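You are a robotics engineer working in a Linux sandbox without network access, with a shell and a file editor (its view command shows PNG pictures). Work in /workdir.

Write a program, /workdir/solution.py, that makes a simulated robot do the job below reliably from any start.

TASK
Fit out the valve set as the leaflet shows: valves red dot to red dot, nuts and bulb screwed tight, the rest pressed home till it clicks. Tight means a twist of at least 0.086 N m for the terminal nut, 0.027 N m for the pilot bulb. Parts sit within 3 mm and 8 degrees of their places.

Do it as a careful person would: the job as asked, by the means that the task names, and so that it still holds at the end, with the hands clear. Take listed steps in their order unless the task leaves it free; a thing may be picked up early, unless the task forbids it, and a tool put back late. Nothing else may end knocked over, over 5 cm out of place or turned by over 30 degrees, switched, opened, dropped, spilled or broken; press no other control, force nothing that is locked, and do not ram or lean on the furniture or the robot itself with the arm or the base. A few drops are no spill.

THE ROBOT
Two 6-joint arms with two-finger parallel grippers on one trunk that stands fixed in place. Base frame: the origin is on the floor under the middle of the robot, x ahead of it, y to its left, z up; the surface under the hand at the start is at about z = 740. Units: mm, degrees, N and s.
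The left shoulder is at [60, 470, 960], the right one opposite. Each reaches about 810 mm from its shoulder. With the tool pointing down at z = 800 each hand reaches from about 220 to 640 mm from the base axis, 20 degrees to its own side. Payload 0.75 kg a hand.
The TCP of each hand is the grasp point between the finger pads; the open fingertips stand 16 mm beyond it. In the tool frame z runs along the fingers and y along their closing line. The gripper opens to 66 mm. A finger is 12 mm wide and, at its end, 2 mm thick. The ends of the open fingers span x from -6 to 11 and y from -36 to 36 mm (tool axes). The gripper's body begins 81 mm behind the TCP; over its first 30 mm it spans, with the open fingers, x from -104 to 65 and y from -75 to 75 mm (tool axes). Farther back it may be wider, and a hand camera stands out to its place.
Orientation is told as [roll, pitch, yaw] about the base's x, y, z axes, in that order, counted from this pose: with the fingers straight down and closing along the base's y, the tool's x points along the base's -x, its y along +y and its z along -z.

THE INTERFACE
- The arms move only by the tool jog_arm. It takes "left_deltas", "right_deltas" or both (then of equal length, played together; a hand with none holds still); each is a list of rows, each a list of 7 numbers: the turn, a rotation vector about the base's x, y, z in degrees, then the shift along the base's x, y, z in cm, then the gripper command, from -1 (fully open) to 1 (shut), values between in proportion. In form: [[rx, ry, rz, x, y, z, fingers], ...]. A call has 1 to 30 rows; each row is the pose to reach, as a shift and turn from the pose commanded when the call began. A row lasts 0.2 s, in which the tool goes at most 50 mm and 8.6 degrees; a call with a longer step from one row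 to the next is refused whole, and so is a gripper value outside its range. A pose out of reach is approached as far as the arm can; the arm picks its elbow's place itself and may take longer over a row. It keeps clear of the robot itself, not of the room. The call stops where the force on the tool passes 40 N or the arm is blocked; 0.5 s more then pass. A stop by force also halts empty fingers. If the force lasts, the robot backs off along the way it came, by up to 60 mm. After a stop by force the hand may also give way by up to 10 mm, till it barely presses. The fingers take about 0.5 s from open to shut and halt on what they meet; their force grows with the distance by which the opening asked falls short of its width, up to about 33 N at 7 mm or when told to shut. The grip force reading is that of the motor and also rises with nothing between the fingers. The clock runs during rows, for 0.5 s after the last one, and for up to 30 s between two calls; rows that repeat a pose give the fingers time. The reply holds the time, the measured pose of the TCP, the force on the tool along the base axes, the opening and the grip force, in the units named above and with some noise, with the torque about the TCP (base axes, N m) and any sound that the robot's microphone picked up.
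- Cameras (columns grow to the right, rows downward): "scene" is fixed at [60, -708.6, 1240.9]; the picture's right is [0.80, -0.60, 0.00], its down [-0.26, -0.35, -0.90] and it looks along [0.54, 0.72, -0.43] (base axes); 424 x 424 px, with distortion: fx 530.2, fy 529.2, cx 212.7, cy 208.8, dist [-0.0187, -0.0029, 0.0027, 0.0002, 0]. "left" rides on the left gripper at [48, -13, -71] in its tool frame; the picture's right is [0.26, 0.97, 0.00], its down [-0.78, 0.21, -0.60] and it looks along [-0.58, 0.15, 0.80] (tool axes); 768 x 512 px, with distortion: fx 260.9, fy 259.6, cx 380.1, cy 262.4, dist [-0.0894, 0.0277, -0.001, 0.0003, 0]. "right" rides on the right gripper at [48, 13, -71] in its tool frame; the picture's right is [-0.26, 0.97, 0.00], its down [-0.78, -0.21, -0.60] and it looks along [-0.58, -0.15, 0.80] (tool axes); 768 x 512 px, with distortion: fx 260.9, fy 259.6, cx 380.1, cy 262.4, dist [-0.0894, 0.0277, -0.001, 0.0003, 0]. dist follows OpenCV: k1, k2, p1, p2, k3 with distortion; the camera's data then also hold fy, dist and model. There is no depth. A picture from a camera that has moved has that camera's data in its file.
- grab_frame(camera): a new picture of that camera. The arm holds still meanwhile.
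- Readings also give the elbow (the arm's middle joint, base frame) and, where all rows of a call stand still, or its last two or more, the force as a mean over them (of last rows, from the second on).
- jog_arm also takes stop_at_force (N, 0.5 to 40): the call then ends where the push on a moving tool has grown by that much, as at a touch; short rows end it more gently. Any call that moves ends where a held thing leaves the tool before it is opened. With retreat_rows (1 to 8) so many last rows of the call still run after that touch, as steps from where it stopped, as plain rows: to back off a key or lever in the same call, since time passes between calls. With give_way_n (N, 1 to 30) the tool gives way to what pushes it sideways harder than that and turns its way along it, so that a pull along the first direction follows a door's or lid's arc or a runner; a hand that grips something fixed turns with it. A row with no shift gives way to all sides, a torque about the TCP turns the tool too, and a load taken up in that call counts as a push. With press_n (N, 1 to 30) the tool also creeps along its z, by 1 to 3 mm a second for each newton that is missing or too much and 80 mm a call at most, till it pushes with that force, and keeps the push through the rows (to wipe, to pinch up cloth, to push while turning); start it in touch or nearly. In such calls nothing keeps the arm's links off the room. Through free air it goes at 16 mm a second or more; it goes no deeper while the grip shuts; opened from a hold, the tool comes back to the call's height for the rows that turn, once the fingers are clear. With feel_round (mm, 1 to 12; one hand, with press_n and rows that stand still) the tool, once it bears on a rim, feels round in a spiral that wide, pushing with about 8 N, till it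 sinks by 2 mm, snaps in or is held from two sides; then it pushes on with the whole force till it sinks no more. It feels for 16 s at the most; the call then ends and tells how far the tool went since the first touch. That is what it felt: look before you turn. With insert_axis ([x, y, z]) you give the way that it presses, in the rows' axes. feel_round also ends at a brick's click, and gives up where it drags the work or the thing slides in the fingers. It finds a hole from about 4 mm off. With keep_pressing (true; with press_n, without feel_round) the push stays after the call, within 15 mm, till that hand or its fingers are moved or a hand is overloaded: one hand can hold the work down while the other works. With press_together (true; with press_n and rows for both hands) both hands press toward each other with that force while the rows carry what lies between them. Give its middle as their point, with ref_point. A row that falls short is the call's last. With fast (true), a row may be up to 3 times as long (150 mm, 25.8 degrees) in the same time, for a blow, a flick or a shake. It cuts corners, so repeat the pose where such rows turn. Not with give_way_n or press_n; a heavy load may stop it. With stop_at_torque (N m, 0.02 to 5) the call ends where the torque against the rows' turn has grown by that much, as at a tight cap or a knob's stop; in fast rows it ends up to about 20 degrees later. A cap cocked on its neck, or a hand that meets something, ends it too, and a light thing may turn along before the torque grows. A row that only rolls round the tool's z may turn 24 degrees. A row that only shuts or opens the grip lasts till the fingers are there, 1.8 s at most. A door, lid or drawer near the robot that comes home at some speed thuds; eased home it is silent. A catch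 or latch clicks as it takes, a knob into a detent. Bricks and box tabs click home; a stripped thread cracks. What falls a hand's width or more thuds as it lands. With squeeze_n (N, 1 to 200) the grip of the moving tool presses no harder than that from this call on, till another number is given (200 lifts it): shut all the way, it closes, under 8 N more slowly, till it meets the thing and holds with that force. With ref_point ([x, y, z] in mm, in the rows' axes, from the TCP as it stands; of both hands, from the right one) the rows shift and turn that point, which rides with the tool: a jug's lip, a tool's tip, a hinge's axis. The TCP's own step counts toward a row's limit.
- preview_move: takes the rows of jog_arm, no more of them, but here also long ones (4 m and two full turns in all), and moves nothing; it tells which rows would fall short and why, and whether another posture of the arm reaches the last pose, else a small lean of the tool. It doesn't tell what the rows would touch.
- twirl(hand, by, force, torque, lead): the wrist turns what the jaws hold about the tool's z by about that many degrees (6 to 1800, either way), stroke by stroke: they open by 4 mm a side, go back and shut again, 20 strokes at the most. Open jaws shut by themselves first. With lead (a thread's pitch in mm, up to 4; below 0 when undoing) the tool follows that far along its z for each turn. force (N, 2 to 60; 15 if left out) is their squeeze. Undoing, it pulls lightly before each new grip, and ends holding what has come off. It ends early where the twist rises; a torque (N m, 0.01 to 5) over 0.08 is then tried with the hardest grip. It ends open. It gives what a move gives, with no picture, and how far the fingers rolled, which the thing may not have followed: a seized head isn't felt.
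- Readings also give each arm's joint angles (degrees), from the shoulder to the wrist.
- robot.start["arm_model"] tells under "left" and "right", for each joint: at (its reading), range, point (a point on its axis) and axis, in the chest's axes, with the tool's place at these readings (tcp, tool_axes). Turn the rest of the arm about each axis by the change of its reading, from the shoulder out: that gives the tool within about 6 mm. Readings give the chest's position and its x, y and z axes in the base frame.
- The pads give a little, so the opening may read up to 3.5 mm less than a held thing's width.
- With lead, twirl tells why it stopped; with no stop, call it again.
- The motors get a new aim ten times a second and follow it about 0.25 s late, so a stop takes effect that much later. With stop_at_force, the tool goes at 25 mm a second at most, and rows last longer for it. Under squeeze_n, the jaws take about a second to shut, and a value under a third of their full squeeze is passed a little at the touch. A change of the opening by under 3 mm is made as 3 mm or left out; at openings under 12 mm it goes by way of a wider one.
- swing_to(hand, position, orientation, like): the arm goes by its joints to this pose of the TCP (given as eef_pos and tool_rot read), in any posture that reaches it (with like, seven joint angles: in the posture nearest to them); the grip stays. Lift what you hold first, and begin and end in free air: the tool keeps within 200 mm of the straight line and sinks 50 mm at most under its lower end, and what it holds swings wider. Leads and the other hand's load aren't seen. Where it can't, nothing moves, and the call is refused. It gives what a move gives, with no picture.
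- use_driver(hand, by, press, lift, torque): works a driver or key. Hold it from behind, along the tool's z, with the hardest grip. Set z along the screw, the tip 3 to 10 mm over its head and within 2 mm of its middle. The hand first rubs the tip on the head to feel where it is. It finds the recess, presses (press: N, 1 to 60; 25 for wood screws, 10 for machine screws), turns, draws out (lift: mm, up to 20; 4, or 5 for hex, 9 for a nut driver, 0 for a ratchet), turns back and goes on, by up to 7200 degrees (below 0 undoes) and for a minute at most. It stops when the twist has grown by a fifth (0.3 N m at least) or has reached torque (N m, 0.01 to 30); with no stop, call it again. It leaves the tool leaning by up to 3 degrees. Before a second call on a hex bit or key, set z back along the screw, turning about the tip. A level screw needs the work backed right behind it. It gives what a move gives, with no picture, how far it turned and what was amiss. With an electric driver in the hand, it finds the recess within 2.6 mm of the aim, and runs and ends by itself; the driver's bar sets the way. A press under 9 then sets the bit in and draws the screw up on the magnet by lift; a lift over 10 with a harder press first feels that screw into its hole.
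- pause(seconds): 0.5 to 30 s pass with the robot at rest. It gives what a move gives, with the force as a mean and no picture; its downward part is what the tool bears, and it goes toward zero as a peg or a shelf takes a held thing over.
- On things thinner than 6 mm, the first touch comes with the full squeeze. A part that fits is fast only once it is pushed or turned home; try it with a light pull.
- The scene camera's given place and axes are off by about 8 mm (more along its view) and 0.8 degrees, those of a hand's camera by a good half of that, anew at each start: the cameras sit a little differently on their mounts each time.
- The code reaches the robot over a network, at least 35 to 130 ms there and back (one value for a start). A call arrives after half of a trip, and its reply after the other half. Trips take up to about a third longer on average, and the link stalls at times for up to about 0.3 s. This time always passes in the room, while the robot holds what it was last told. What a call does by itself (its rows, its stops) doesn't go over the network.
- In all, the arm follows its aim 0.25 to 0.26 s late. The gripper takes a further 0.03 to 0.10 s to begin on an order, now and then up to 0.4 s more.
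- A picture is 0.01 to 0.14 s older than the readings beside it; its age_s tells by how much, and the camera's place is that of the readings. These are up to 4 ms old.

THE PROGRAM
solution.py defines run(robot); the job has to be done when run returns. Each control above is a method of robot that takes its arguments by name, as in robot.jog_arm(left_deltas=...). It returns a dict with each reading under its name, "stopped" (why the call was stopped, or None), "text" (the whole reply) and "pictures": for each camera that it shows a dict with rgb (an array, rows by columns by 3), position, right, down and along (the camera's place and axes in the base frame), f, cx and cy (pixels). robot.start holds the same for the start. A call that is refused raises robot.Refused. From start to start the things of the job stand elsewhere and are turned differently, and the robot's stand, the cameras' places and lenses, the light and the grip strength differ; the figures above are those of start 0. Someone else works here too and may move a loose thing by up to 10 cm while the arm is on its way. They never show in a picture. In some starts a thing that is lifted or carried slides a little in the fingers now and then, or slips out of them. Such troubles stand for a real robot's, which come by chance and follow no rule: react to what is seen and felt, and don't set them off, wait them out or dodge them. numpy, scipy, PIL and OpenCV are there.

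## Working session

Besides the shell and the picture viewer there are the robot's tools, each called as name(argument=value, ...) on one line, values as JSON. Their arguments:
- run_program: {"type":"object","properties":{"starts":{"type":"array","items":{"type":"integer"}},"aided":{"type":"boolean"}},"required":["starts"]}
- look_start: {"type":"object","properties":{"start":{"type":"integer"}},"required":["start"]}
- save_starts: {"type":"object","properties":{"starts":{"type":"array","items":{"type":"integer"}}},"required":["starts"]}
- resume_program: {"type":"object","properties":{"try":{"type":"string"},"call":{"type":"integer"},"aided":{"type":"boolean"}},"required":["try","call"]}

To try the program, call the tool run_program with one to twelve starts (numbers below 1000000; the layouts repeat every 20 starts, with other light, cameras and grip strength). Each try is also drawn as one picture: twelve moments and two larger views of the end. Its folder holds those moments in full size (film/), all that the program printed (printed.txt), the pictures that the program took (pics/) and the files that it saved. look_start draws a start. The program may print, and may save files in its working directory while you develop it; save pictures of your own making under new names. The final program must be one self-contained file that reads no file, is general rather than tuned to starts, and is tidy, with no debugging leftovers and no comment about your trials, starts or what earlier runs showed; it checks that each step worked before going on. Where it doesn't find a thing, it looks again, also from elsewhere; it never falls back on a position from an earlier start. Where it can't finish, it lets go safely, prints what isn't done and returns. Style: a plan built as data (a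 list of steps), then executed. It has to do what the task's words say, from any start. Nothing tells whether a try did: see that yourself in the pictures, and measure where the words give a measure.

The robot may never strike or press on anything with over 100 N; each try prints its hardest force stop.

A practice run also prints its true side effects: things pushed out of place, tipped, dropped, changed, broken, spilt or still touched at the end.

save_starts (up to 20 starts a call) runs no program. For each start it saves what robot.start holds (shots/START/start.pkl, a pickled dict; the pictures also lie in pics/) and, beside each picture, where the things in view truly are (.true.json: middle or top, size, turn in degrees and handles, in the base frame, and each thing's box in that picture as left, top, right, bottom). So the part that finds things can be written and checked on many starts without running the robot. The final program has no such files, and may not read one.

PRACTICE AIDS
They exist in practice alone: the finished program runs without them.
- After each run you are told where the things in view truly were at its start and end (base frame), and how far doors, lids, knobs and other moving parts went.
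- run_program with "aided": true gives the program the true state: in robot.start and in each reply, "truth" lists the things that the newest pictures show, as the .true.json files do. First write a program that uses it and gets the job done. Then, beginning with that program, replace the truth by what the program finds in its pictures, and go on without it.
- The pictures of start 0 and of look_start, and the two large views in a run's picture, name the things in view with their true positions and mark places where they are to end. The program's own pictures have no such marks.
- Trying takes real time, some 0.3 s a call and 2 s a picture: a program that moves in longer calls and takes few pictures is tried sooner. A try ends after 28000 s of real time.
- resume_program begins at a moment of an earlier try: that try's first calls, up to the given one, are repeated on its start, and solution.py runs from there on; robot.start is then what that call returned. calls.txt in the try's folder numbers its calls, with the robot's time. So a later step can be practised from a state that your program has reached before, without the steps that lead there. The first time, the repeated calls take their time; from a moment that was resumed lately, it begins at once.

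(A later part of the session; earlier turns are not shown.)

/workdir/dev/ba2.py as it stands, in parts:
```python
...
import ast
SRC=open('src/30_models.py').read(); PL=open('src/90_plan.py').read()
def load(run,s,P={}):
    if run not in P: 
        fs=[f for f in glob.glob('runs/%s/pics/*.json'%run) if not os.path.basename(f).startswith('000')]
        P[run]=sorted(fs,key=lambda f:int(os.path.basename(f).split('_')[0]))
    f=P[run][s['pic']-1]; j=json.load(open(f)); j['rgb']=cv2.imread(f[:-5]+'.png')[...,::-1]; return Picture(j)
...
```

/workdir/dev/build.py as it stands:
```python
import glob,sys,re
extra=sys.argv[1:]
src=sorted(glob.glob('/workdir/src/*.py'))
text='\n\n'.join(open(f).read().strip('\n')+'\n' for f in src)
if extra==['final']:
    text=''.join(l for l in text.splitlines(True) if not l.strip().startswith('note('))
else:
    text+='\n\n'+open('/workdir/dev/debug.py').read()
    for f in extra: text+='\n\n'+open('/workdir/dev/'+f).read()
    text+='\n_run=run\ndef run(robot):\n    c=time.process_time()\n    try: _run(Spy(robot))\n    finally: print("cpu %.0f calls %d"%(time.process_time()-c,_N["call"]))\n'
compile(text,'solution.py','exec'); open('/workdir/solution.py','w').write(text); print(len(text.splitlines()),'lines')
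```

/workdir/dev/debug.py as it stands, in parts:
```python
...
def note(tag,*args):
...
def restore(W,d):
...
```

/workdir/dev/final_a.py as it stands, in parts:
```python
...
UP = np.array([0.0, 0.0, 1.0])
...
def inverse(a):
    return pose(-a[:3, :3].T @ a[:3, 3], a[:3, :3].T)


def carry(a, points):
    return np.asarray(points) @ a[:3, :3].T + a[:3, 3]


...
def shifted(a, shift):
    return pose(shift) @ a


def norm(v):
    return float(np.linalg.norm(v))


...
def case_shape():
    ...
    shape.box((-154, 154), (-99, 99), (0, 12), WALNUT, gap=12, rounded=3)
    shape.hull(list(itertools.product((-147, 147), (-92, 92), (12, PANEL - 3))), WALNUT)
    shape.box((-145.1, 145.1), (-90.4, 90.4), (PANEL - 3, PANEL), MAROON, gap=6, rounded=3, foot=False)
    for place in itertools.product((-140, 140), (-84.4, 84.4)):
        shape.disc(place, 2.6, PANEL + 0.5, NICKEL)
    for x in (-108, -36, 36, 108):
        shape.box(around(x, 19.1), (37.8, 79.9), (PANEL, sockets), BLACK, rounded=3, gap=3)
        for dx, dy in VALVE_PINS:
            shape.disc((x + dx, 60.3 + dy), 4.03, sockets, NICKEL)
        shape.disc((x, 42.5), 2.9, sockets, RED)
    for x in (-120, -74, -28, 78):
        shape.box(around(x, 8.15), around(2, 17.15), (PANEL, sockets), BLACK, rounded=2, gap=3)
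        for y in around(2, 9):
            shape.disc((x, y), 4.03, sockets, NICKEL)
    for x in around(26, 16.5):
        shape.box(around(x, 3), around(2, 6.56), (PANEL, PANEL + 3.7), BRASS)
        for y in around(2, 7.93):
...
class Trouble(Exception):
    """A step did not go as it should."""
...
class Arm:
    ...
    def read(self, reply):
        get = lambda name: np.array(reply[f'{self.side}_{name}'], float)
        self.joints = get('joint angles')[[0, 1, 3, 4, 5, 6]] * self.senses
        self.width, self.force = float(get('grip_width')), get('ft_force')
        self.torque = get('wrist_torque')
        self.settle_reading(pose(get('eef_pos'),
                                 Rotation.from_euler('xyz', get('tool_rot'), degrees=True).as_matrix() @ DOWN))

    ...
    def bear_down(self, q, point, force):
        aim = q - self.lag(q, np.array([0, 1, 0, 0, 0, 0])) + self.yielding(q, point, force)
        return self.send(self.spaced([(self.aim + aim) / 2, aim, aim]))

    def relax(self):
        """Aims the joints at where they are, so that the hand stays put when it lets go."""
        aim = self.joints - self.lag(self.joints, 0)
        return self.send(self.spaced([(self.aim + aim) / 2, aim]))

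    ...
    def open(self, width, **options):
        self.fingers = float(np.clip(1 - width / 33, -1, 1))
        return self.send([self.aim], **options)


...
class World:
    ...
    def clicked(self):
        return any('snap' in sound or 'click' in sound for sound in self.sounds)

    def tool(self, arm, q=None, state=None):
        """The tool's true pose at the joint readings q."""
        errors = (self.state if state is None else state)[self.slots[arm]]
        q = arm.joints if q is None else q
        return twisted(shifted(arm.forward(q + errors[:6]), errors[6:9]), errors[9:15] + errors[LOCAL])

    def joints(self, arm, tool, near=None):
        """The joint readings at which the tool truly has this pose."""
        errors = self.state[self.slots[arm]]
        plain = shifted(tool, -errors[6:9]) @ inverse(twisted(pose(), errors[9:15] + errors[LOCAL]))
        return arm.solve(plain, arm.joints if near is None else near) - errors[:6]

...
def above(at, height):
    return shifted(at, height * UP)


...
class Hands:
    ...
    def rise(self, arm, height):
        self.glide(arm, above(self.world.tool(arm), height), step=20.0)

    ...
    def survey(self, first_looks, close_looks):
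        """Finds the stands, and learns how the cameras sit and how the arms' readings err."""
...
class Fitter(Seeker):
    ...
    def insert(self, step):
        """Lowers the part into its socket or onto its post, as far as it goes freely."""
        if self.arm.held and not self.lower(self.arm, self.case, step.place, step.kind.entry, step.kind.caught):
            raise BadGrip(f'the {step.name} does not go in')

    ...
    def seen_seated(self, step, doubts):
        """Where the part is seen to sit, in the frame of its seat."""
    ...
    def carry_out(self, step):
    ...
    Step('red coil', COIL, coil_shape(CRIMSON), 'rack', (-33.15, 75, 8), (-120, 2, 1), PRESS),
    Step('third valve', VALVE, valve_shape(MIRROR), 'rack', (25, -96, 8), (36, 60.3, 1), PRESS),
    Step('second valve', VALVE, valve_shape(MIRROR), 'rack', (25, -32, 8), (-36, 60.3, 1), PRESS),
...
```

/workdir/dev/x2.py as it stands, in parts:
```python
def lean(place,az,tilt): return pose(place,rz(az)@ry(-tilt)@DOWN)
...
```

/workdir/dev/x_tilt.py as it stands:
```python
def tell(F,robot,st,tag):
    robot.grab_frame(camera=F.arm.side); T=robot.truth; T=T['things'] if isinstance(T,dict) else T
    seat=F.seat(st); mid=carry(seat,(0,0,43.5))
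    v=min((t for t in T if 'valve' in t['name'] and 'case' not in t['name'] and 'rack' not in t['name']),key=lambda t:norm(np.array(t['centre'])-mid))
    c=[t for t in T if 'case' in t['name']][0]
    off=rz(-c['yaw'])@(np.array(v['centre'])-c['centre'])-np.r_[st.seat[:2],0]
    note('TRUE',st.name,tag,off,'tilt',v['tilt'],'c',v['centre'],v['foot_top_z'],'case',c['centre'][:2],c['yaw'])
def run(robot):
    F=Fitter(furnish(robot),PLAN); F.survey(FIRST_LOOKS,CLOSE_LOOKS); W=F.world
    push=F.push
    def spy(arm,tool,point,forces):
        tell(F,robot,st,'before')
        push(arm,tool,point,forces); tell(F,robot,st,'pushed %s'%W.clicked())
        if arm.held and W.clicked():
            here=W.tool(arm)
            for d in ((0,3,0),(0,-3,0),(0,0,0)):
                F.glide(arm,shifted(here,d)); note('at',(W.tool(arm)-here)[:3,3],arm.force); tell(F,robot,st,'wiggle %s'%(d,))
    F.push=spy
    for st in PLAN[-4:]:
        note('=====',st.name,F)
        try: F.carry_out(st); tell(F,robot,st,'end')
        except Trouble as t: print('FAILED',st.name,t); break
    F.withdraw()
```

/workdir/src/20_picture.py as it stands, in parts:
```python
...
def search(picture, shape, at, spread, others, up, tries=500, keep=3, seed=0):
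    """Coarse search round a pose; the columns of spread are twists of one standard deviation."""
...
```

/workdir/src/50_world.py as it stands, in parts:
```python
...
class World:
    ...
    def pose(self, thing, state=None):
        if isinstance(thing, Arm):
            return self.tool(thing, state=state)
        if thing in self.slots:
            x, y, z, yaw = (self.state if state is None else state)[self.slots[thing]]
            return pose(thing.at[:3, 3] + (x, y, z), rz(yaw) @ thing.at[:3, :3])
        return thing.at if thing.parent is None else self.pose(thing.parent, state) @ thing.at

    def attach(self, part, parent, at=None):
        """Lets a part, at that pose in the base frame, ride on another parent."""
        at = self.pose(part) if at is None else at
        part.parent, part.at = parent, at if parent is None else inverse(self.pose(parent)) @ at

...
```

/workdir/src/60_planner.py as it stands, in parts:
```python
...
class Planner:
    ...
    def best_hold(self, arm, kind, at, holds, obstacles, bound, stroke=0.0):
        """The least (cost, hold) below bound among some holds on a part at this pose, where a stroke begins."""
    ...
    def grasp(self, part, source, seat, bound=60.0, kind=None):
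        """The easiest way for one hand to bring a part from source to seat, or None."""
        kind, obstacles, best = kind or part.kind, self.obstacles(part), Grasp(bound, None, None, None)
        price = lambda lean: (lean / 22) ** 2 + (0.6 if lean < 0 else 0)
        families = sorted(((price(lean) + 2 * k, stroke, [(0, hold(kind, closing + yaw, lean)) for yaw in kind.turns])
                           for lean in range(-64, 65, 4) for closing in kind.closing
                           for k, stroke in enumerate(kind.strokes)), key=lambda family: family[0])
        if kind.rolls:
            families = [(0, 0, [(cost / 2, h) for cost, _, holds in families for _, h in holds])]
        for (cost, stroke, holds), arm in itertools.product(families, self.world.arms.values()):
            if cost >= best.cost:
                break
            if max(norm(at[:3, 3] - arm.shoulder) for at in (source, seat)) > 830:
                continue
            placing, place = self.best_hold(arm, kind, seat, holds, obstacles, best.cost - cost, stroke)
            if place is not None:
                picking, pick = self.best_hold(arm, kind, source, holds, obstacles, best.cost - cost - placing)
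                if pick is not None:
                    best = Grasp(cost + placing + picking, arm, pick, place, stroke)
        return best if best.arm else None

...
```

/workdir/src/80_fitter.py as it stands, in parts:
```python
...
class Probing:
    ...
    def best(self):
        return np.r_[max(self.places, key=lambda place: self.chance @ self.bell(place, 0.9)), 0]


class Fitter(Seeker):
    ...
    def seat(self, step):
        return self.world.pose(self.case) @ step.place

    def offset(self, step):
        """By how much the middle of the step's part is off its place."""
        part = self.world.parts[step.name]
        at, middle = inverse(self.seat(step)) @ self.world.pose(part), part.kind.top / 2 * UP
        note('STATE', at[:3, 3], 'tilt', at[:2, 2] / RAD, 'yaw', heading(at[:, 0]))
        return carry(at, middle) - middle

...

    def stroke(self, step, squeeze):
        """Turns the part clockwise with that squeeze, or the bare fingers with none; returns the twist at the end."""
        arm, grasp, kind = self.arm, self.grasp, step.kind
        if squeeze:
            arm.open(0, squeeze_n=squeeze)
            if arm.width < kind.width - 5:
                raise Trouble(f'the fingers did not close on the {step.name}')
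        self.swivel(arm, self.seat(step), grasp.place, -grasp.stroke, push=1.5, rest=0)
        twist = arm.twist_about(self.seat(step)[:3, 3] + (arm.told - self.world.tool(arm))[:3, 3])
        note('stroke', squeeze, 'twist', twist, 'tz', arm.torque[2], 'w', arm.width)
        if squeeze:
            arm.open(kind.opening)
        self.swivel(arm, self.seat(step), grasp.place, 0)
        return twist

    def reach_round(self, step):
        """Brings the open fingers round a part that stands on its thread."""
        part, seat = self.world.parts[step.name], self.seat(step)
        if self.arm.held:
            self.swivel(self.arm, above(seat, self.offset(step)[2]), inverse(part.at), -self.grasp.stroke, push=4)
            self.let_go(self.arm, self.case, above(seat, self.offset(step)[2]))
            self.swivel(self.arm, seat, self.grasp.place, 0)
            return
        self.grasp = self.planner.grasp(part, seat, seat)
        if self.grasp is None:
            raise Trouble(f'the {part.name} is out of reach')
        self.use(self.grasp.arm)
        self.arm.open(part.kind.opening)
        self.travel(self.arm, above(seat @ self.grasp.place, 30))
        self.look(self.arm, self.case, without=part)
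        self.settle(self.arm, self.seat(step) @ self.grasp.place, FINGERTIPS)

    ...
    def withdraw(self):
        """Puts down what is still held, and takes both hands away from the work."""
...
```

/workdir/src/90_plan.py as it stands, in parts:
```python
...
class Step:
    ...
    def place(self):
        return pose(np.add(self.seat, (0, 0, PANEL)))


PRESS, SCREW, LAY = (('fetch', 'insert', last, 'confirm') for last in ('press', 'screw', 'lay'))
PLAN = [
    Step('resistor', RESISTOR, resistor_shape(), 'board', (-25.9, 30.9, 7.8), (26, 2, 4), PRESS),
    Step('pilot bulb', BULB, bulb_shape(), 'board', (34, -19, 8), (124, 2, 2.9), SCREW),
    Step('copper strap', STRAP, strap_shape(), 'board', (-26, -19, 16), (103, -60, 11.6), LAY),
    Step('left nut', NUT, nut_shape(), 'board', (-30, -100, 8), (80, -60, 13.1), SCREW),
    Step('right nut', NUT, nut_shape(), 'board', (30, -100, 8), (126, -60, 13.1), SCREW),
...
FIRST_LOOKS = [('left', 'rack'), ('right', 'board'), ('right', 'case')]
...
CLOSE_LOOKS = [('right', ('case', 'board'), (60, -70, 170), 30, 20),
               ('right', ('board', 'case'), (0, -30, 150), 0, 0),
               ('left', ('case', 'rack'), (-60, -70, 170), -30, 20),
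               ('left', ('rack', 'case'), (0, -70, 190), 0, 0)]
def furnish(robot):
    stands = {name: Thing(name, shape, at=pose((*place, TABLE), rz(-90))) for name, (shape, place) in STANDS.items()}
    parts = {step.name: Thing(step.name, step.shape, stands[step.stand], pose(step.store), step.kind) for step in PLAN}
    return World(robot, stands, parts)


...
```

```bash
cd /workdir; python - <<'E'
import re,glob,numpy as np
from scipy.optimize import least_squares
num=lambda s:[float(x) for x in re.findall(r'-?\d+\.?\d*',s)]
D=[];B=[]
for f in glob.glob('runs/025_*/log.txt'):
    for l in open(f):
        if 'TRUE' in l:
            m=re.search(r'\[([^\]]*)\] tilt (\d+)',l); o=num(m.group(1))
            (B if 'before' in l else D).append((o[0],o[1],int(m.group(2)),o[2]))
D=np.array([d for d in D if d[3]<61]); B=np.array(B)
r=least_squares(lambda p:np.hypot(D[:,0]-p[0],D[:,1]-p[1])-p[2]*np.radians(D[:,2]),[0,1,30]); print('clicked: centre, lever',r.x.round(2),'rms',r.fun.std().round(2),len(D))
print('before',B[B[:,3]>65].mean(0).round(2))
rows={}
for r in sorted(glob.glob('runs/023_*')):
    for sec in open(r+'/log.txt').read().split('===== ')[1:]:
        L=sec.splitlines(); name=L[0].split()[-1]; g=[l for l in L if '] grasp' in l][-1].split()[2]
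        F=[num(l.split('FOOT')[1])[:4] for l in L if 'FOOT' in l]
        if any('missed' in l for l in L): continue
        S=[num(l.split('SEATED')[1]) for l in L if 'SEATED' in l][-1]
        pre=[f for f in F if f[0]>11][-1:] or [F[0]]
        ins=[f for f in F if f[3]<f[0]+2.6][-1]
        rows.setdefault((name,g),[]).append(pre[0][1:3]+ins[1:]+F[-1][1:]+S)
for k,v in sorted(rows.items()):
    v=np.array(v); m=v.mean(0).round(1); print(k,len(v),'above',m[:2],'last free',m[2:5],'blocked',m[5:8],'seen',m[8:])
E
```

```text
clicked: centre, lever [-0.53  0.71 24.46] rms 0.32 57
before [-0.78  2.    1.   66.75]
('bulb', 'right') 11 above [ 0.4 -0.1] last free [0.1 0.3 3.5] blocked [0.2 0.3 3.4] seen [-0.4 -0.  -0.5 -0.1 -0.1  0. ]
('coil', 'left') 26 above [-0.4 -0.1] last free [0.  0.1 2.8] blocked [ 0.6 -0.2  1.6] seen [-0.4 -0.3  1.   0.2  0.6  1.3]
('condenser', 'right') 11 above [0.1 0. ] last free [0.3 0.3 1.7] blocked [0.6 0.3 0.8] seen [-0.1  0.1  0.2  0.3 -0.3 -0.2]
('knob', 'right') 20 above [-0.2 -0.1] last free [0.3 0.2 1.9] blocked [0.5 0.3 1. ] seen [-0.   0.   0.1  0.6  0.1  0. ]
('nut', 'right') 17 above [0.1 0.1] last free [-0.1  0.   5.4] blocked [0.  0.1 5.1] seen [-0.1 -0.2  0.   0.1  0.2 -0. ]
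('resistor', 'right') 12 above [-0.4 -0.1] last free [0.2 0.1 5.8] blocked [0.4 0.7 5.4] seen [-0.3  0.1  0.1  0.1 -0.3  0.3]
('strap', 'right') 9 above [0.4 0.1] last free [0.  0.2 0.2] blocked [0.  0.2 0.2] seen [-0.3  0.1 -0.7 -0.   0.2 -0.4]
('valve', 'left') 21 above [-0.2  0.3] last free [1.4 0.2 8.6] blocked [ 2.  -0.1  7.7] seen [ 0.1  1.3  0.7  1.4 -0.7  0.4]
('valve', 'right') 18 above [-0.4 -0.1] last free [ 1.2 -0.3  8.6] blocked [1.9 0.2 7.7] seen [-0.1  2.   0.9  2.2  1.   0.9]
('wheel', 'left') 2 above [0.4 0.3] last free [0.5 0.2 2.7] blocked [0.5 0.2 2.7] seen [ 0.   1.1 -0.7  0.1 -0.9  0. ]
('wheel', 'right') 15 above [-0.1 -0.2] last free [ 0.1 -0.   2. ] blocked [0.3 0.3 1.7] seen [-0.6  0.6 -0.2  0.1  0.2 -0. ]
```

```bash
cd /workdir; python - <<'E'
import json,glob
f=sorted(glob.glob('shots/0/pics/*true.json')+glob.glob('shots/0/*true.json')); print(f)
for g in f:
    d=json.load(open(g)); print(list(d), set(k for t in d['things'] for k in t))
print(open('start0/pics/000_scene.json').read()[:700])
E
ls start0 start0/pics; grep -n "VALVE_PINS" src/*.py; grep -n -i "pin" dev/models.py | cut -c1-220 | head
```

```text
['shots/0/pics/000_left.true.json', 'shots/0/pics/000_right.true.json', 'shots/0/pics/000_scene.true.json']
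['time_s', 'things'] {'name', 'tilt', 'size', 'yaw', 'box', 'foot_top_z', 'centre'}
['time_s', 'things'] {'name', 'tilt', 'size', 'yaw', 'box', 'foot_top_z', 'centre'}
['time_s', 'things'] {'name', 'tilt', 'size', 'yaw', 'box', 'foot_top_z', 'centre'}
{"position": [60.0, -708.6, 1240.9], "right": [0.8032, -0.5957, 0.0], "down": [-0.2574, -0.347, -0.9018], "along": [0.5372, 0.7244, -0.4321], "f": 530.2, "cx": 212.7, "cy": 208.8, "fy": 529.2, "dist": [-0.0187, -0.0029, 0.0027, 0.0002, 0], "model": "radial", "age_s": 0.022}
start0:
pics

start0/pics:
000_left.json
000_left.png
000_right.json
000_right.png
000_scene.json
000_scene.png
src/30_models.py:13:VALVE_PINS = ((-8, 0), (8, 0), (0, 11), (0, -7))
src/30_models.py:29:        for dx, dy in VALVE_PINS:
src/30_models.py:134:    for place in VALVE_PINS:
```

```bash
cd /workdir; python - <<'E'
import sys; sys.path.insert(0,'/workdir/dev'); from sub import *
sub('src/30_models.py',"VALVE_PINS = ((-8, 0), (8, 0), (0, 11), (0, -7))","VALVE_PINS = ((-8, -2), (8, -2), (0, 9), (0, -9))")
sub('src/30_models.py',"60.3 + dy","62.3 + dy")
s=open('src/90_plan.py').read().replace("60.3, 1)","62.3, 1)"); open('src/90_plan.py','w').write(s)
s=open('dev/x_tilt.py').read()
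a=s.index("        if arm.held and W.clicked():"); b=s.index("    F.push=spy")
s=s[:a]+"""        if arm.held and W.clicked() and st.name.startswith(('sec','blu','fir') if odd else ('thi','blu')):
            steer=np.zeros(3)
            for k in range(4):
                off=carry(W.tool(arm),point)-carry(tool,point); note('right',off,steer[:2],arm.force)
                if norm(off[:2])<0.7 or off[2]<-4: break
                steer=steer-1.2*off*[1,1,0]; steer*=5/max(5,norm(steer))
                arm.bear_down(W.joints(arm,above(tool,off[2]-.5)),point,steer-16*UP)
            arm.relax(); note('righted',carry(W.tool(arm),point)-carry(tool,point)); tell(F,robot,st,'righted')
"""+s[b:]
s=s.replace("    push=F.push\n","    push=F.push; odd=int(robot.start['left_eef_pos'][0])%2\n")
s=s.replace("try: F.carry_out(st); tell(F,robot,st,'end')","try: F.carry_out(st); at=F.seen_seated(st,(.4,.4,.3,3,3,1.5)); note('VIS',carry(at,43.5*UP)-43.5*UP); tell(F,robot,st,'end')")
open('dev/x_tilt.py','w').write(s)
E
python dev/build.py x_tilt.py
```

```text
2170 lines
```

run_program(starts=[507,513,512,509,504], aided=true)

```text
start 507: the program ran to its end; ended at 231 s after 218 calls; force stops 0; side effects: none; picture: runs/026_start507/film.png
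truly, at the start (base frame, mm): valve set case middle [562.0, 6.0, 777.0], turned -89.0 degrees; copper strap middle [523.0, -273.0, 760.0], turned -75.0 degrees; silvered valve middle [541.0, 249.0, 791.0], turned -66.0 degrees; silvered valve middle [658.0, 301.0, 791.0], turned -66.0 degrees; silvered valve middle [483.0, 222.0, 791.0], turned -66.0 degrees; blue valve middle [599.0, 275.0, 791.0], turned -66.0 degrees; red coil middle [615.0, 345.0, 787.0], turned -66.0 degrees; green coil middle [478.0, 284.0, 787.0], turned -66.0 degrees; yellow coil middle [546.0, 315.0, 787.0], turned -66.0 degrees; plug-in condenser middle [586.0, -315.0, 773.0], turned -75.0 degrees; resistor cartridge middle [571.0, -260.0, 754.0], turned -75.0 degrees; tuning wheel middle [632.0, -239.0, 758.0], turned -75.0 degrees; tuning wheel middle [648.0, -297.0, 758.0], turned -75.0 degrees; small knob middle [483.0, -279.0, 756.0], turned -75.0 degrees; small knob middle [499.0, -337.0, 756.0], turned -75.0 degrees; terminal nut middle [444.0, -290.0, 753.0], turned -75.0 degrees
truly, at the end (base frame, mm): valve set case middle [562.0, 6.0, 777.0], turned -89.0 degrees; copper strap middle [523.0, -273.0, 760.0], turned -75.0 degrees; silvered valve middle [623.0, 44.0, 837.0], turned -88.0 degrees; silvered valve middle [622.0, 116.0, 837.0], turned -90.0 degrees; silvered valve middle [624.0, -29.0, 837.0], turned -90.0 degrees; blue valve middle [627.0, -101.0, 837.0], turned -88.0 degrees; red coil middle [613.0, 347.0, 787.0], turned -66.0 degrees; green coil middle [477.0, 285.0, 787.0], turned -66.0 degrees; yellow coil middle [545.0, 316.0, 787.0], turned -66.0 degrees; plug-in condenser middle [586.0, -315.0, 773.0], turned -75.0 degrees; resistor cartridge middle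 [571.0, -260.0, 754.0], turned -75.0 degrees; tuning wheel middle [632.0, -239.0, 758.0], turned -75.0 degrees; tuning wheel middle [648.0, -297.0, 758.0], turned -75.0 degrees; small knob middle [483.0, -279.0, 756.0], turned -75.0 degrees; small knob middle [499.0, -337.0, 756.0], turned -75.0 degrees; terminal nut middle [444.0, -290.0, 753.0], turned -75.0 degrees
cpu 17 calls 217

start 513: the program ran to its end; ended at 205 s after 203 calls; force stops 0; side effects: none; picture: runs/026_start513/film.png
truly, at the start (base frame, mm): valve set case middle [524.0, 8.0, 777.0], turned -87.0 degrees; copper strap middle [447.0, -240.0, 760.0], turned -99.0 degrees; silvered valve middle [399.0, 235.0, 791.0], turned -91.0 degrees; silvered valve middle [527.0, 234.0, 791.0], turned -91.0 degrees; silvered valve middle [335.0, 235.0, 791.0], turned -91.0 degrees; blue valve middle [463.0, 234.0, 791.0], turned -91.0 degrees; red coil middle [506.0, 292.0, 787.0], turned -91.0 degrees; green coil middle [356.0, 293.0, 787.0], turned -91.0 degrees; yellow coil middle [431.0, 292.0, 787.0], turned -91.0 degrees; plug-in condenser middle [488.0, -305.0, 773.0], turned -99.0 degrees; resistor cartridge middle [496.0, -248.0, 754.0], turned -99.0 degrees; tuning wheel middle [560.0, -253.0, 758.0], turned -99.0 degrees; tuning wheel middle [551.0, -313.0, 758.0], turned -99.0 degrees; small knob middle [408.0, -230.0, 756.0], turned -99.0 degrees; small knob middle [399.0, -290.0, 756.0], turned -99.0 degrees; terminal nut middle [368.0, -224.0, 753.0], turned -99.0 degrees
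truly, at the end (base frame, mm): valve set case middle [524.0, 8.0, 777.0], turned -87.0 degrees; copper strap middle [447.0, -240.0, 760.0], turned -99.0 degrees; silvered valve middle [584.0, 48.0, 837.0], turned -85.0 degrees; silvered valve middle [578.0, 120.0, 837.0], turned -87.0 degrees; silvered valve middle [588.0, -24.0, 837.0], turned -87.0 degrees; blue valve middle [590.0, -96.0, 837.0], turned -87.0 degrees; red coil middle [506.0, 292.0, 787.0], turned -90.0 degrees; green coil middle [356.0, 293.0, 787.0], turned -90.0 degrees; yellow coil middle [431.0, 293.0, 787.0], turned -90.0 degrees; plug-in condenser middle [488.0, -305.0, 773.0], turned -99.0 degrees; resistor cartridge middle [496.0, -248.0, 754.0], turned -99.0 degrees; tuning wheel middle [560.0, -253.0, 758.0], turned -99.0 degrees; tuning wheel middle [551.0, -313.0, 758.0], turned -99.0 degrees; small knob middle [408.0, -230.0, 756.0], turned -99.0 degrees; small knob middle [399.0, -290.0, 756.0], turned -99.0 degrees; terminal nut middle [368.0, -224.0, 753.0], turned -99.0 degrees
cpu 17 calls 202

start 512: the program ran to its end; ended at 222 s after 217 calls; force stops 0; side effects: none; picture: runs/026_start512/film.png
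truly, at the start (base frame, mm): valve set case middle [557.0, 2.0, 777.0], turned -92.0 degrees; copper strap middle [471.0, -245.0, 760.0], turned -86.0 degrees; silvered valve middle [457.0, 229.0, 791.0], turned -78.0 degrees; silvered valve middle [582.0, 256.0, 791.0], turned -78.0 degrees; silvered valve middle [395.0, 215.0, 791.0], turned -78.0 degrees; blue valve middle [520.0, 242.0, 791.0], turned -78.0 degrees; red coil middle [549.0, 308.0, 787.0], turned -78.0 degrees; green coil middle [403.0, 276.0, 787.0], turned -78.0 degrees; yellow coil middle [476.0, 292.0, 787.0], turned -78.0 degrees; plug-in condenser middle [524.0, -300.0, 773.0], turned -86.0 degrees; resistor cartridge middle [520.0, -242.0, 754.0], turned -86.0 degrees; tuning wheel middle [584.0, -234.0, 758.0], turned -86.0 degrees; tuning wheel middle [588.0, -294.0, 758.0], turned -86.0 degrees; small knob middle [431.0, -244.0, 756.0], turned -86.0 degrees; small knob middle [434.0, -304.0, 756.0], turned -86.0 degrees; terminal nut middle [390.0, -246.0, 753.0], turned -86.0 degrees
truly, at the end (base frame, mm): valve set case middle [557.0, 2.0, 777.0], turned -92.0 degrees; copper strap middle [471.0, -245.0, 760.0], turned -86.0 degrees; silvered valve middle [620.0, 36.0, 837.0], turned -90.0 degrees; silvered valve middle [623.0, 110.0, 837.0], turned -92.0 degrees; silvered valve middle [618.0, -36.0, 837.0], turned -92.0 degrees; blue valve middle [616.0, -107.0, 837.0], turned -91.0 degrees; red coil middle [549.0, 309.0, 787.0], turned -78.0 degrees; green coil middle [402.0, 277.0, 787.0], turned -78.0 degrees; yellow coil middle [476.0, 293.0, 787.0], turned -78.0 degrees; plug-in condenser middle [524.0, -300.0, 773.0], turned -86.0 degrees; resistor cartridge middle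 [520.0, -242.0, 754.0], turned -86.0 degrees; tuning wheel middle [584.0, -234.0, 758.0], turned -86.0 degrees; tuning wheel middle [588.0, -294.0, 758.0], turned -86.0 degrees; small knob middle [431.0, -244.0, 756.0], turned -86.0 degrees; small knob middle [434.0, -304.0, 756.0], turned -86.0 degrees; terminal nut middle [390.0, -246.0, 753.0], turned -86.0 degrees
cpu 16 calls 216

start 509: the program ran to its end; ended at 212 s after 205 calls; force stops 0; side effects: none; picture: runs/026_start509/film.png
truly, at the start (base frame, mm): valve set case middle [498.0, -2.0, 777.0], turned -87.0 degrees; copper strap middle [526.0, -263.0, 760.0], turned -114.0 degrees; silvered valve middle [492.0, 274.0, 791.0], turned -99.0 degrees; silvered valve middle [618.0, 253.0, 791.0], turned -99.0 degrees; silvered valve middle [428.0, 284.0, 791.0], turned -99.0 degrees; blue valve middle [555.0, 263.0, 791.0], turned -99.0 degrees; red coil middle [606.0, 314.0, 787.0], turned -99.0 degrees; green coil middle [458.0, 338.0, 787.0], turned -99.0 degrees; yellow coil middle [532.0, 326.0, 787.0], turned -99.0 degrees; plug-in condenser middle [548.0, -337.0, 773.0], turned -114.0 degrees; resistor cartridge middle [571.0, -284.0, 754.0], turned -114.0 degrees; tuning wheel middle [632.0, -306.0, 758.0], turned -114.0 degrees; tuning wheel middle [607.0, -361.0, 758.0], turned -114.0 degrees; small knob middle [491.0, -243.0, 756.0], turned -114.0 degrees; small knob middle [467.0, -298.0, 756.0], turned -114.0 degrees; terminal nut middle [454.0, -226.0, 753.0], turned -114.0 degrees
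truly, at the end (base frame, mm): valve set case middle [498.0, -2.0, 777.0], turned -87.0 degrees; copper strap middle [526.0, -263.0, 760.0], turned -114.0 degrees; silvered valve middle [557.0, 38.0, 837.0], turned -87.0 degrees; silvered valve middle [552.0, 109.0, 837.0], turned -87.0 degrees; silvered valve middle [562.0, -34.0, 837.0], turned -87.0 degrees; blue valve middle [565.0, -107.0, 837.0], turned -86.0 degrees; red coil middle [606.0, 314.0, 787.0], turned -99.0 degrees; green coil middle [458.0, 338.0, 787.0], turned -99.0 degrees; yellow coil middle [532.0, 326.0, 787.0], turned -99.0 degrees; plug-in condenser middle [548.0, -337.0, 773.0], turned -114.0 degrees; resistor cartridge middle [571.0, -284.0, 754.0], turned -114.0 degrees; tuning wheel middle [632.0, -306.0, 758.0], turned -114.0 degrees; tuning wheel middle [607.0, -361.0, 758.0], turned -114.0 degrees; small knob middle [491.0, -243.0, 756.0], turned -114.0 degrees; small knob middle [467.0, -298.0, 756.0], turned -114.0 degrees; terminal nut middle [454.0, -226.0, 753.0], turned -114.0 degrees
cpu 16 calls 204

start 504: the program ran to its end; ended at 193 s after 188 calls; force stops 0; side effects: none; picture: runs/026_start504/film.png
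truly, at the start (base frame, mm): valve set case middle [483.0, -5.0, 777.0], turned -97.0 degrees; copper strap middle [559.0, -269.0, 760.0], turned -78.0 degrees; silvered valve middle [527.0, 233.0, 791.0], turned -74.0 degrees; silvered valve middle [650.0, 269.0, 791.0], turned -74.0 degrees; silvered valve middle [466.0, 215.0, 791.0], turned -74.0 degrees; blue valve middle [589.0, 251.0, 791.0], turned -74.0 degrees; red coil middle [614.0, 318.0, 787.0], turned -74.0 degrees; green coil middle [470.0, 277.0, 787.0], turned -74.0 degrees; yellow coil middle [542.0, 298.0, 787.0], turned -74.0 degrees; plug-in condenser middle [620.0, -315.0, 773.0], turned -78.0 degrees; resistor cartridge middle [608.0, -259.0, 754.0], turned -78.0 degrees; tuning wheel middle [670.0, -241.0, 758.0], turned -78.0 degrees; tuning wheel middle [682.0, -300.0, 758.0], turned -78.0 degrees; small knob middle [519.0, -273.0, 756.0], turned -78.0 degrees; small knob middle [532.0, -332.0, 756.0], turned -78.0 degrees; terminal nut middle [479.0, -281.0, 753.0], turned -78.0 degrees
truly, at the end (base frame, mm): valve set case middle [483.0, -5.0, 777.0], turned -97.0 degrees; copper strap middle [559.0, -269.0, 760.0], turned -78.0 degrees; silvered valve middle [548.0, 24.0, 837.0], turned -97.0 degrees; silvered valve middle [557.0, 95.0, 837.0], turned -97.0 degrees; silvered valve middle [539.0, -47.0, 837.0], turned -97.0 degrees; blue valve middle [531.0, -120.0, 837.0], turned -97.0 degrees; red coil middle [614.0, 320.0, 787.0], turned -74.0 degrees; green coil middle [469.0, 279.0, 787.0], turned -74.0 degrees; yellow coil middle [542.0, 299.0, 787.0], turned -74.0 degrees; plug-in condenser middle [620.0, -315.0, 773.0], turned -78.0 degrees; resistor cartridge middle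 [608.0, -259.0, 754.0], turned -78.0 degrees; tuning wheel middle [670.0, -241.0, 758.0], turned -78.0 degrees; tuning wheel middle [682.0, -300.0, 758.0], turned -78.0 degrees; small knob middle [519.0, -273.0, 756.0], turned -78.0 degrees; small knob middle [532.0, -332.0, 756.0], turned -78.0 degrees; terminal nut middle [479.0, -281.0, 753.0], turned -78.0 degrees
cpu 14 calls 187
```

```bash
cd /workdir; python dev/build.py final; cat > dev/tiltstat.py <<'E'
import re,glob,sys,numpy as np
num=lambda s:[float(x) for x in re.findall(r'-?\d+\.?\d*',s)]
for r in sorted(glob.glob(sys.argv[1])):
    for sec in open(r+'/log.txt').read().split('===== ')[1:]:
        L=sec.splitlines(); out=[r[-3:],L[0][:3]]
        for l in L:
            if '] grasp' in l: out.append(l.split()[2][0])
            elif '] missed' in l: out.append('miss')
            elif 'TRUE' in l:
                m=re.search(r'valve (\w)[^\[]*\[([^\]]*)\] tilt (\d+)',l); o=num(m.group(2)); out.append('%s[%.0f %.0f t%s]'%(m.group(1).upper(),o[0],o[1],m.group(3)))
            elif '] push ' in l: F=num(l.split('push ')[1])[0]
            elif '] pushed' in l: out.append('F%d(%.1f %.1f z%.0f)'%(F,*num(l.split('pushed')[1])))
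            elif '] righted' in l: out.append('r(%.1f %.1f)'%tuple(num(l.split('righted')[1])[:2]))
            elif '] VIS' in l: out.append('vis(%.1f %.1f)'%tuple(num(l.split('VIS')[1])[:2]))
        print(*out)
E
python dev/tiltstat.py 'runs/026_*'
```

```text
2029 lines
504 thi l B[-0 1 t2] F30(-0.8 1.7 z1) P[-1 -2 t1] vis(-0.6 -1.1) E[-1 -2 t1]
504 sec l B[0 -0 t1] F22(-0.4 0.8 z0) P[-1 -1 t1] r(-0.2 0.0) R[-1 -1 t0] vis(-0.1 -0.5) E[-1 -1 t0]
504 blu r B[-2 0 t1] F30(-1.5 -0.9 z-5) P[0 -1 t1] r(-1.8 -0.9) R[0 -2 t1] vis(0.2 -0.8) E[0 -2 t1]
504 fir l B[1 0 t2] F26(0.2 0.8 z1) P[-0 -1 t0] r(-0.0 0.4) R[-0 -1 t0] vis(-0.1 -0.1) E[-0 -1 t0]
507 thi r B[-1 1 t1] F26(-1.9 0.0 z0) P[0 -1 t2] vis(-0.3 -1.0) E[0 -1 t2]
507 sec l B[0 1 t2] F26(-0.9 0.2 z0) P[-1 -1 t1] r(-0.6 -0.0) R[0 -1 t0] vis(-0.2 -0.5) E[-1 -1 t0]
507 blu r B[-2 2 t2] F30(-1.1 -1.6 z-0) P[0 -0 t1] r(-0.2 -0.2) R[0 1 t0] vis(0.1 0.2) E[0 1 t0]
507 fir l B[0 1 t2] F30(-0.5 1.3 z-0) P[-1 -1 t1] r(0.8 0.9) R[-1 -0 t1] vis(-0.5 0.3) E[-1 -0 t1]
509 thi l B[0 2 t3] F30(-0.3 1.0 z-0) P[-1 -0 t1] vis(-0.6 -0.5) E[-1 -0 t1]
509 sec l B[0 -0 t1] F26(-0.1 0.4 z-1) P[-1 -1 t0] r(-0.2 0.1) R[-1 -1 t0] vis(-0.2 -0.5) E[-1 -1 t0]
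509 blu r B[-2 1 t2] F26(-2.8 -1.5 z-5) P[0 -1 t2] r(-3.0 -1.5) R[0 -1 t2] vis(-0.0 -1.2) E[0 -1 t2]
509 fir l B[0 -1 t1] F30(-2.1 1.8 z-4) P[-2 -3 t3] B[-1 -3 t2] F32(-1.3 -1.0 z0) P[-0 -3 t2] vis(-0.2 -3.7) E[-0 -3 t2]
512 thi r B[-1 2 t2] F30(-1.0 -1.1 z1) P[-0 -0 t1] vis(0.3 -0.0) E[-0 -0 t1]
512 sec l B[-1 0 t1] F26(-1.8 0.1 z-0) P[-0 -2 t1] r(-0.5 -0.8) R[-0 -1 t0] vis(0.2 -0.3) E[-0 -1 t0]
512 blu r B[-2 1 t2] F22(-0.6 -0.9 z1) P[-1 0 t0] r(-0.4 -0.5) R[-1 0 t0] vis(0.1 0.0) E[-1 0 t0]
512 fir l B[-0 -0 t2] F30(1.3 5.2 z-1) P[-3 -0 t4] r(1.6 3.8) R[-2 -0 t3] vis(-1.9 1.1) E[-2 -0 t3]
513 thi l B[0 2 t3] F26(-1.4 -0.2 z0) P[-1 -0 t0] vis(0.2 0.6) E[-1 -0 t0]
513 sec l B[1 1 t3] F30(-0.3 0.8 z-1) P[-1 -1 t0] r(-0.8 0.4) R[-1 -0 t0] vis(0.2 -0.5) E[-1 -0 t0]
513 blu r B[-2 1 t2] F30(2.4 -6.1 z-1) P[2 1 t6] B[2 1 t5] F18(-2.4 1.2 z-0) P[-2 -2 t2] vis(-0.5 -1.8) E[-2 -2 t2]
513 fir l B[0 -1 t1] F30(-1.5 1.0 z-6) P[-1 -3 t2] r(-2.1 1.0) R[-1 -3 t2] vis(-0.5 -1.0) E[-1 -3 t2]
```

```bash
cd /workdir; python - <<'E'
import sys; sys.path.insert(0,'/workdir/dev'); from sub import *
sub('src/80_fitter.py',"""    def stroke(self, step, squeeze):
""","""    def seen_off_middle(self, step):
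        \"\"\"By how much the middle of a part that is home is seen to lean away from its place.\"\"\"
        at = self.seen_seated(step, (0.5, 0.5, 0.3, 3, 3, 1.5))
        self.world.attach(self.world.parts[step.name], self.case, self.seat(step) @ at)
        note('LEAN', self.offset(step))
        return norm(self.offset(step)[:2])

    def rock_upright(self, step):
        \"\"\"Grips a leaning part and, bearing down on it, eases the gripped point over the middle of its socket.\"\"\"
        self.reach_round(step)
        world, arm, gripped = self.world, self.arm, (step.kind.tips + step.kind.bite) * UP
        point = carry(inverse(world.tool(arm)) @ world.pose(world.parts[step.name]), gripped) * [1, 0, 1]
        arm.open(0, squeeze_n=step.kind.squeeze)
        off = lambda: (carry(world.tool(arm), point) - carry(self.seat(step), gripped)) * [1, 1, 0]
        upright, steer = world.joints(arm, shifted(world.tool(arm), -off())), np.zeros(3)
        for _ in range(8):
            note('rock', off()[:2], 'steer', steer[:2], arm.force)
            if norm(off()) < 0.5 or arm.bear_down(upright, point, steer - 12 * UP):
                break
            steer = steer - 2 * off() / max(1, norm(off()))
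            steer *= 9 / max(9, norm(steer))
        arm.relax()
        note('rocked', off()[:2])
        arm.open(step.kind.opening)
        self.rise(arm, 30)

    def straighten(self, step):
        \"\"\"A valve that is home can still rock in its socket; sets it upright if it is seen to lean.\"\"\"
        for _ in range(3):
            if self.seen_off_middle(step) < 1.2:
                return
            self.rock_upright(step)
        if self.seen_off_middle(step) > 2.3:
            raise Trouble(f'the {step.name} leans')

    def stroke(self, step, squeeze):
""")
sub('src/80_fitter.py','"""Brings the open fingers round a part that stands on its thread."""','"""Brings the open fingers round a part that stands in its place; a held one is started on its thread."""')
sub('src/90_plan.py',"""for last in ('press', 'screw', 'lay'))
""","""for last in ('press', 'screw', 'lay'))
PRESS_UPRIGHT = ('fetch', 'insert', 'press', 'straighten')
""")
s=open('src/90_plan.py').read().replace("62.3, 1), PRESS)","62.2, 1), PRESS_UPRIGHT)"); open('src/90_plan.py','w').write(s)
sub('src/60_planner.py',"""                picking, pick = self.best_hold(arm, kind, source, holds, obstacles, best.cost - cost - placing)
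""","""                end_for_end = lambda h: len(kind.turns) == 2 and h[:3, 1] @ place[:3, 1] < 0
                picks = [(extra + 3 * end_for_end(h), h) for extra, h in holds]
                picking, pick = self.best_hold(arm, kind, source, picks, obstacles, best.cost - cost - placing)
""")
s=open('dev/x_tilt.py').read()
a=s.index("def run(robot)")
s=s[:a]+"""def run(robot):
    F=Fitter(furnish(robot),PLAN); F.survey(FIRST_LOOKS,CLOSE_LOOKS); W=F.world
    see=F.seen_off_middle
    def spy(step):
        r=see(step); tell(F,robot,step,'true'); return r
    F.seen_off_middle=spy
    for st in PLAN[-4:]:
        note('=====',st.name,F)
        try: F.carry_out(st)
        except Trouble as t: print('FAILED',st.name,t); break
    F.withdraw()
"""
open('dev/x_tilt.py','w').write(s)
s=open('dev/tiltstat.py').read().replace("'] righted'","'] rocked'").replace("split('righted')","split('rocked')").replace("'] VIS'","'] LEAN'").replace("split('VIS')","split('LEAN')"); open('dev/tiltstat.py','w').write(s)
E
cat > dev/t_flip.py <<'E'
import sys,json,glob,pickle,time
sys.path.insert(0,'/workdir'); import solution as S, numpy as np
class R: pass
for run in sorted(glob.glob('/workdir/runs/023_*')):
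    out=[]
    for st in S.PLAN:
        if len(st.kind.turns)!=2: continue
        r=R(); r.start=pickle.load(open('/workdir/shots/0/start.pkl','rb')); F=S.Fitter(S.furnish(r),S.PLAN)
        S.restore(F.world,pickle.load(open(run+'/step_%s.pkl'%st.name,'rb'))); p=F.world.parts[st.name]
        g=F.planner.grasp(p,F.world.pose(p),F.seat(st))
        old=[l for l in open(run+'/log.txt').read().split('===== '+st.name)[1].splitlines() if '] grasp' in l][0].split()[3]
        out.append('%s %s>%.1f%s'%(st.name[:3],old[:-1],g.cost,' FLIP' if g.pick[:3,1]@g.place[:3,1]<0 else ''))
    print(run[-3:],*out)
E
python dev/build.py x_tilt.py; python dev/t_flip.py
```

```text
2199 lines
400 res 6.6>6.7 cop 2.2>2.3 con 2.6>2.6 gre 4.2>4.7 yel 7.3>7.4 red 1.5>1.6
401 res 7.5>7.6 cop 2.3>2.4 con 3.8>3.9 gre 5.3>5.4 yel 8.3>8.3 red 2.1>2.2
402 res 3.1>3.1 cop 1.5>1.6 con 0.1>0.1 gre 5.7>5.7 yel 11.8>11.8 red 2.7>2.7
403 res 5.0>5.0 cop 1.4>1.5 con 0.6>0.6 gre 1.4>1.5 yel 3.9>3.9 red 0.5>0.5
406 res 6.1>6.1 cop 1.9>1.9 con 2.6>2.6 gre 2.9>3.0 yel 6.7>6.8 red 1.0>1.1
408 res 7.0>7.0 cop 1.8>1.8 con 2.3>2.3 gre 2.9>2.9 yel 6.0>6.0 red 0.9>1.0
409 res 4.5>4.5 cop 1.3>1.4 con 0.7>0.7 gre 1.0>1.0 yel 3.8>3.9 red 0.2>0.3
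411 res 5.5>5.5 cop 2.0>2.0 con 2.9>3.4 gre 4.3>4.7 yel 9.1>9.2 red 1.7>1.7
414 res 4.8>4.9 cop 1.5>1.5 con 0.7>0.7 gre 0.9>0.9 yel 2.6>2.7 red 0.2>0.2
417 res 7.8>7.8 cop 2.4>2.5 con 3.4>3.5 gre 4.0>5.3 yel 7.8>7.8 red 1.4>1.4
418 res 5.1>5.2 cop 1.6>1.6 con 0.5>0.5 gre 1.2>1.2 yel 3.9>3.9 red 0.2>0.3
419 res 4.5>4.5 cop 1.6>1.6 con 0.6>0.7 gre 0.5>0.6 yel 2.2>2.3 red 0.1>0.2
```

```bash
cd /workdir && ls && wc -l src/* solution.py && cat dev/x_tilt.py && cat dev/tiltstat.py && cat dev/build.py
```

```text
dev
m1.png
m2.png
pics
runs
shots
solution.py
src
start0
top.log
v.png
v2.png
v_007.png
v_016.png
   106 src/00_head.py
   209 src/10_shape.py
   216 src/20_picture.py
   161 src/30_models.py
   192 src/40_arm.py
   208 src/50_world.py
   192 src/60_planner.py
   157 src/70_hands.py
   183 src/75_seeker.py
   369 src/80_fitter.py
    86 src/90_plan.py
  2199 solution.py
  4278 total
def tell(F,robot,st,tag):
    robot.grab_frame(camera=F.arm.side); T=robot.truth; T=T['things'] if isinstance(T,dict) else T
    seat=F.seat(st); mid=carry(seat,(0,0,43.5))
    v=min((t for t in T if 'valve' in t['name'] and 'case' not in t['name'] and 'rack' not in t['name']),key=lambda t:norm(np.array(t['centre'])-mid))
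    c=[t for t in T if 'case' in t['name']][0]
    off=rz(-c['yaw'])@(np.array(v['centre'])-c['centre'])-np.r_[st.seat[:2],0]
    note('TRUE',st.name,tag,off,'tilt',v['tilt'],'c',v['centre'],v['foot_top_z'],'case',c['centre'][:2],c['yaw'])
def run(robot):
    F=Fitter(furnish(robot),PLAN); F.survey(FIRST_LOOKS,CLOSE_LOOKS); W=F.world
    see=F.seen_off_middle
    def spy(step):
        r=see(step); tell(F,robot,step,'true'); return r
    F.seen_off_middle=spy
    for st in PLAN[-4:]:
        note('=====',st.name,F)
        try: F.carry_out(st)
        except Trouble as t: print('FAILED',st.name,t); break
    F.withdraw()
import re,glob,sys,numpy as np
num=lambda s:[float(x) for x in re.findall(r'-?\d+\.?\d*',s)]
for r in sorted(glob.glob(sys.argv[1])):
    for sec in open(r+'/log.txt').read().split('===== ')[1:]:
        L=sec.splitlines(); out=[r[-3:],L[0][:3]]
        for l in L:
            if '] grasp' in l: out.append(l.split()[2][0])
            elif '] missed' in l: out.append('miss')
            elif 'TRUE' in l:
                m=re.search(r'valve (\w)[^\[]*\[([^\]]*)\] tilt (\d+)',l); o=num(m.group(2)); out.append('%s[%.0f %.0f t%s]'%(m.group(1).upper(),o[0],o[1],m.group(3)))
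            elif '] push ' in l: F=num(l.split('push ')[1])[0]
            elif '] pushed' in l: out.append('F%d(%.1f %.1f z%.0f)'%(F,*num(l.split('pushed')[1])))
            elif '] rocked' in l: out.append('r(%.1f %.1f)'%tuple(num(l.split('rocked')[1])[:2]))
            elif '] LEAN' in l: out.append('vis(%.1f %.1f)'%tuple(num(l.split('LEAN')[1])[:2]))
        print(*out)
import glob,sys,re
extra=sys.argv[1:]
src=sorted(glob.glob('/workdir/src/*.py'))
text='\n\n'.join(open(f).read().strip('\n')+'\n' for f in src)
if extra==['final']:
    text=''.join(l for l in text.splitlines(True) if not l.strip().startswith('note('))
else:
    text+='\n\n'+open('/workdir/dev/debug.py').read()
    for f in extra: text+='\n\n'+open('/workdir/dev/'+f).read()
    text+='\n_run=run\ndef run(robot):\n    c=time.process_time()\n    try: _run(Spy(robot))\n    finally: print("cpu %.0f calls %d"%(time.process_time()-c,_N["call"]))\n'
compile(text,'solution.py','exec'); open('/workdir/solution.py','w').write(text); print(len(text.splitlines()),'lines')
```

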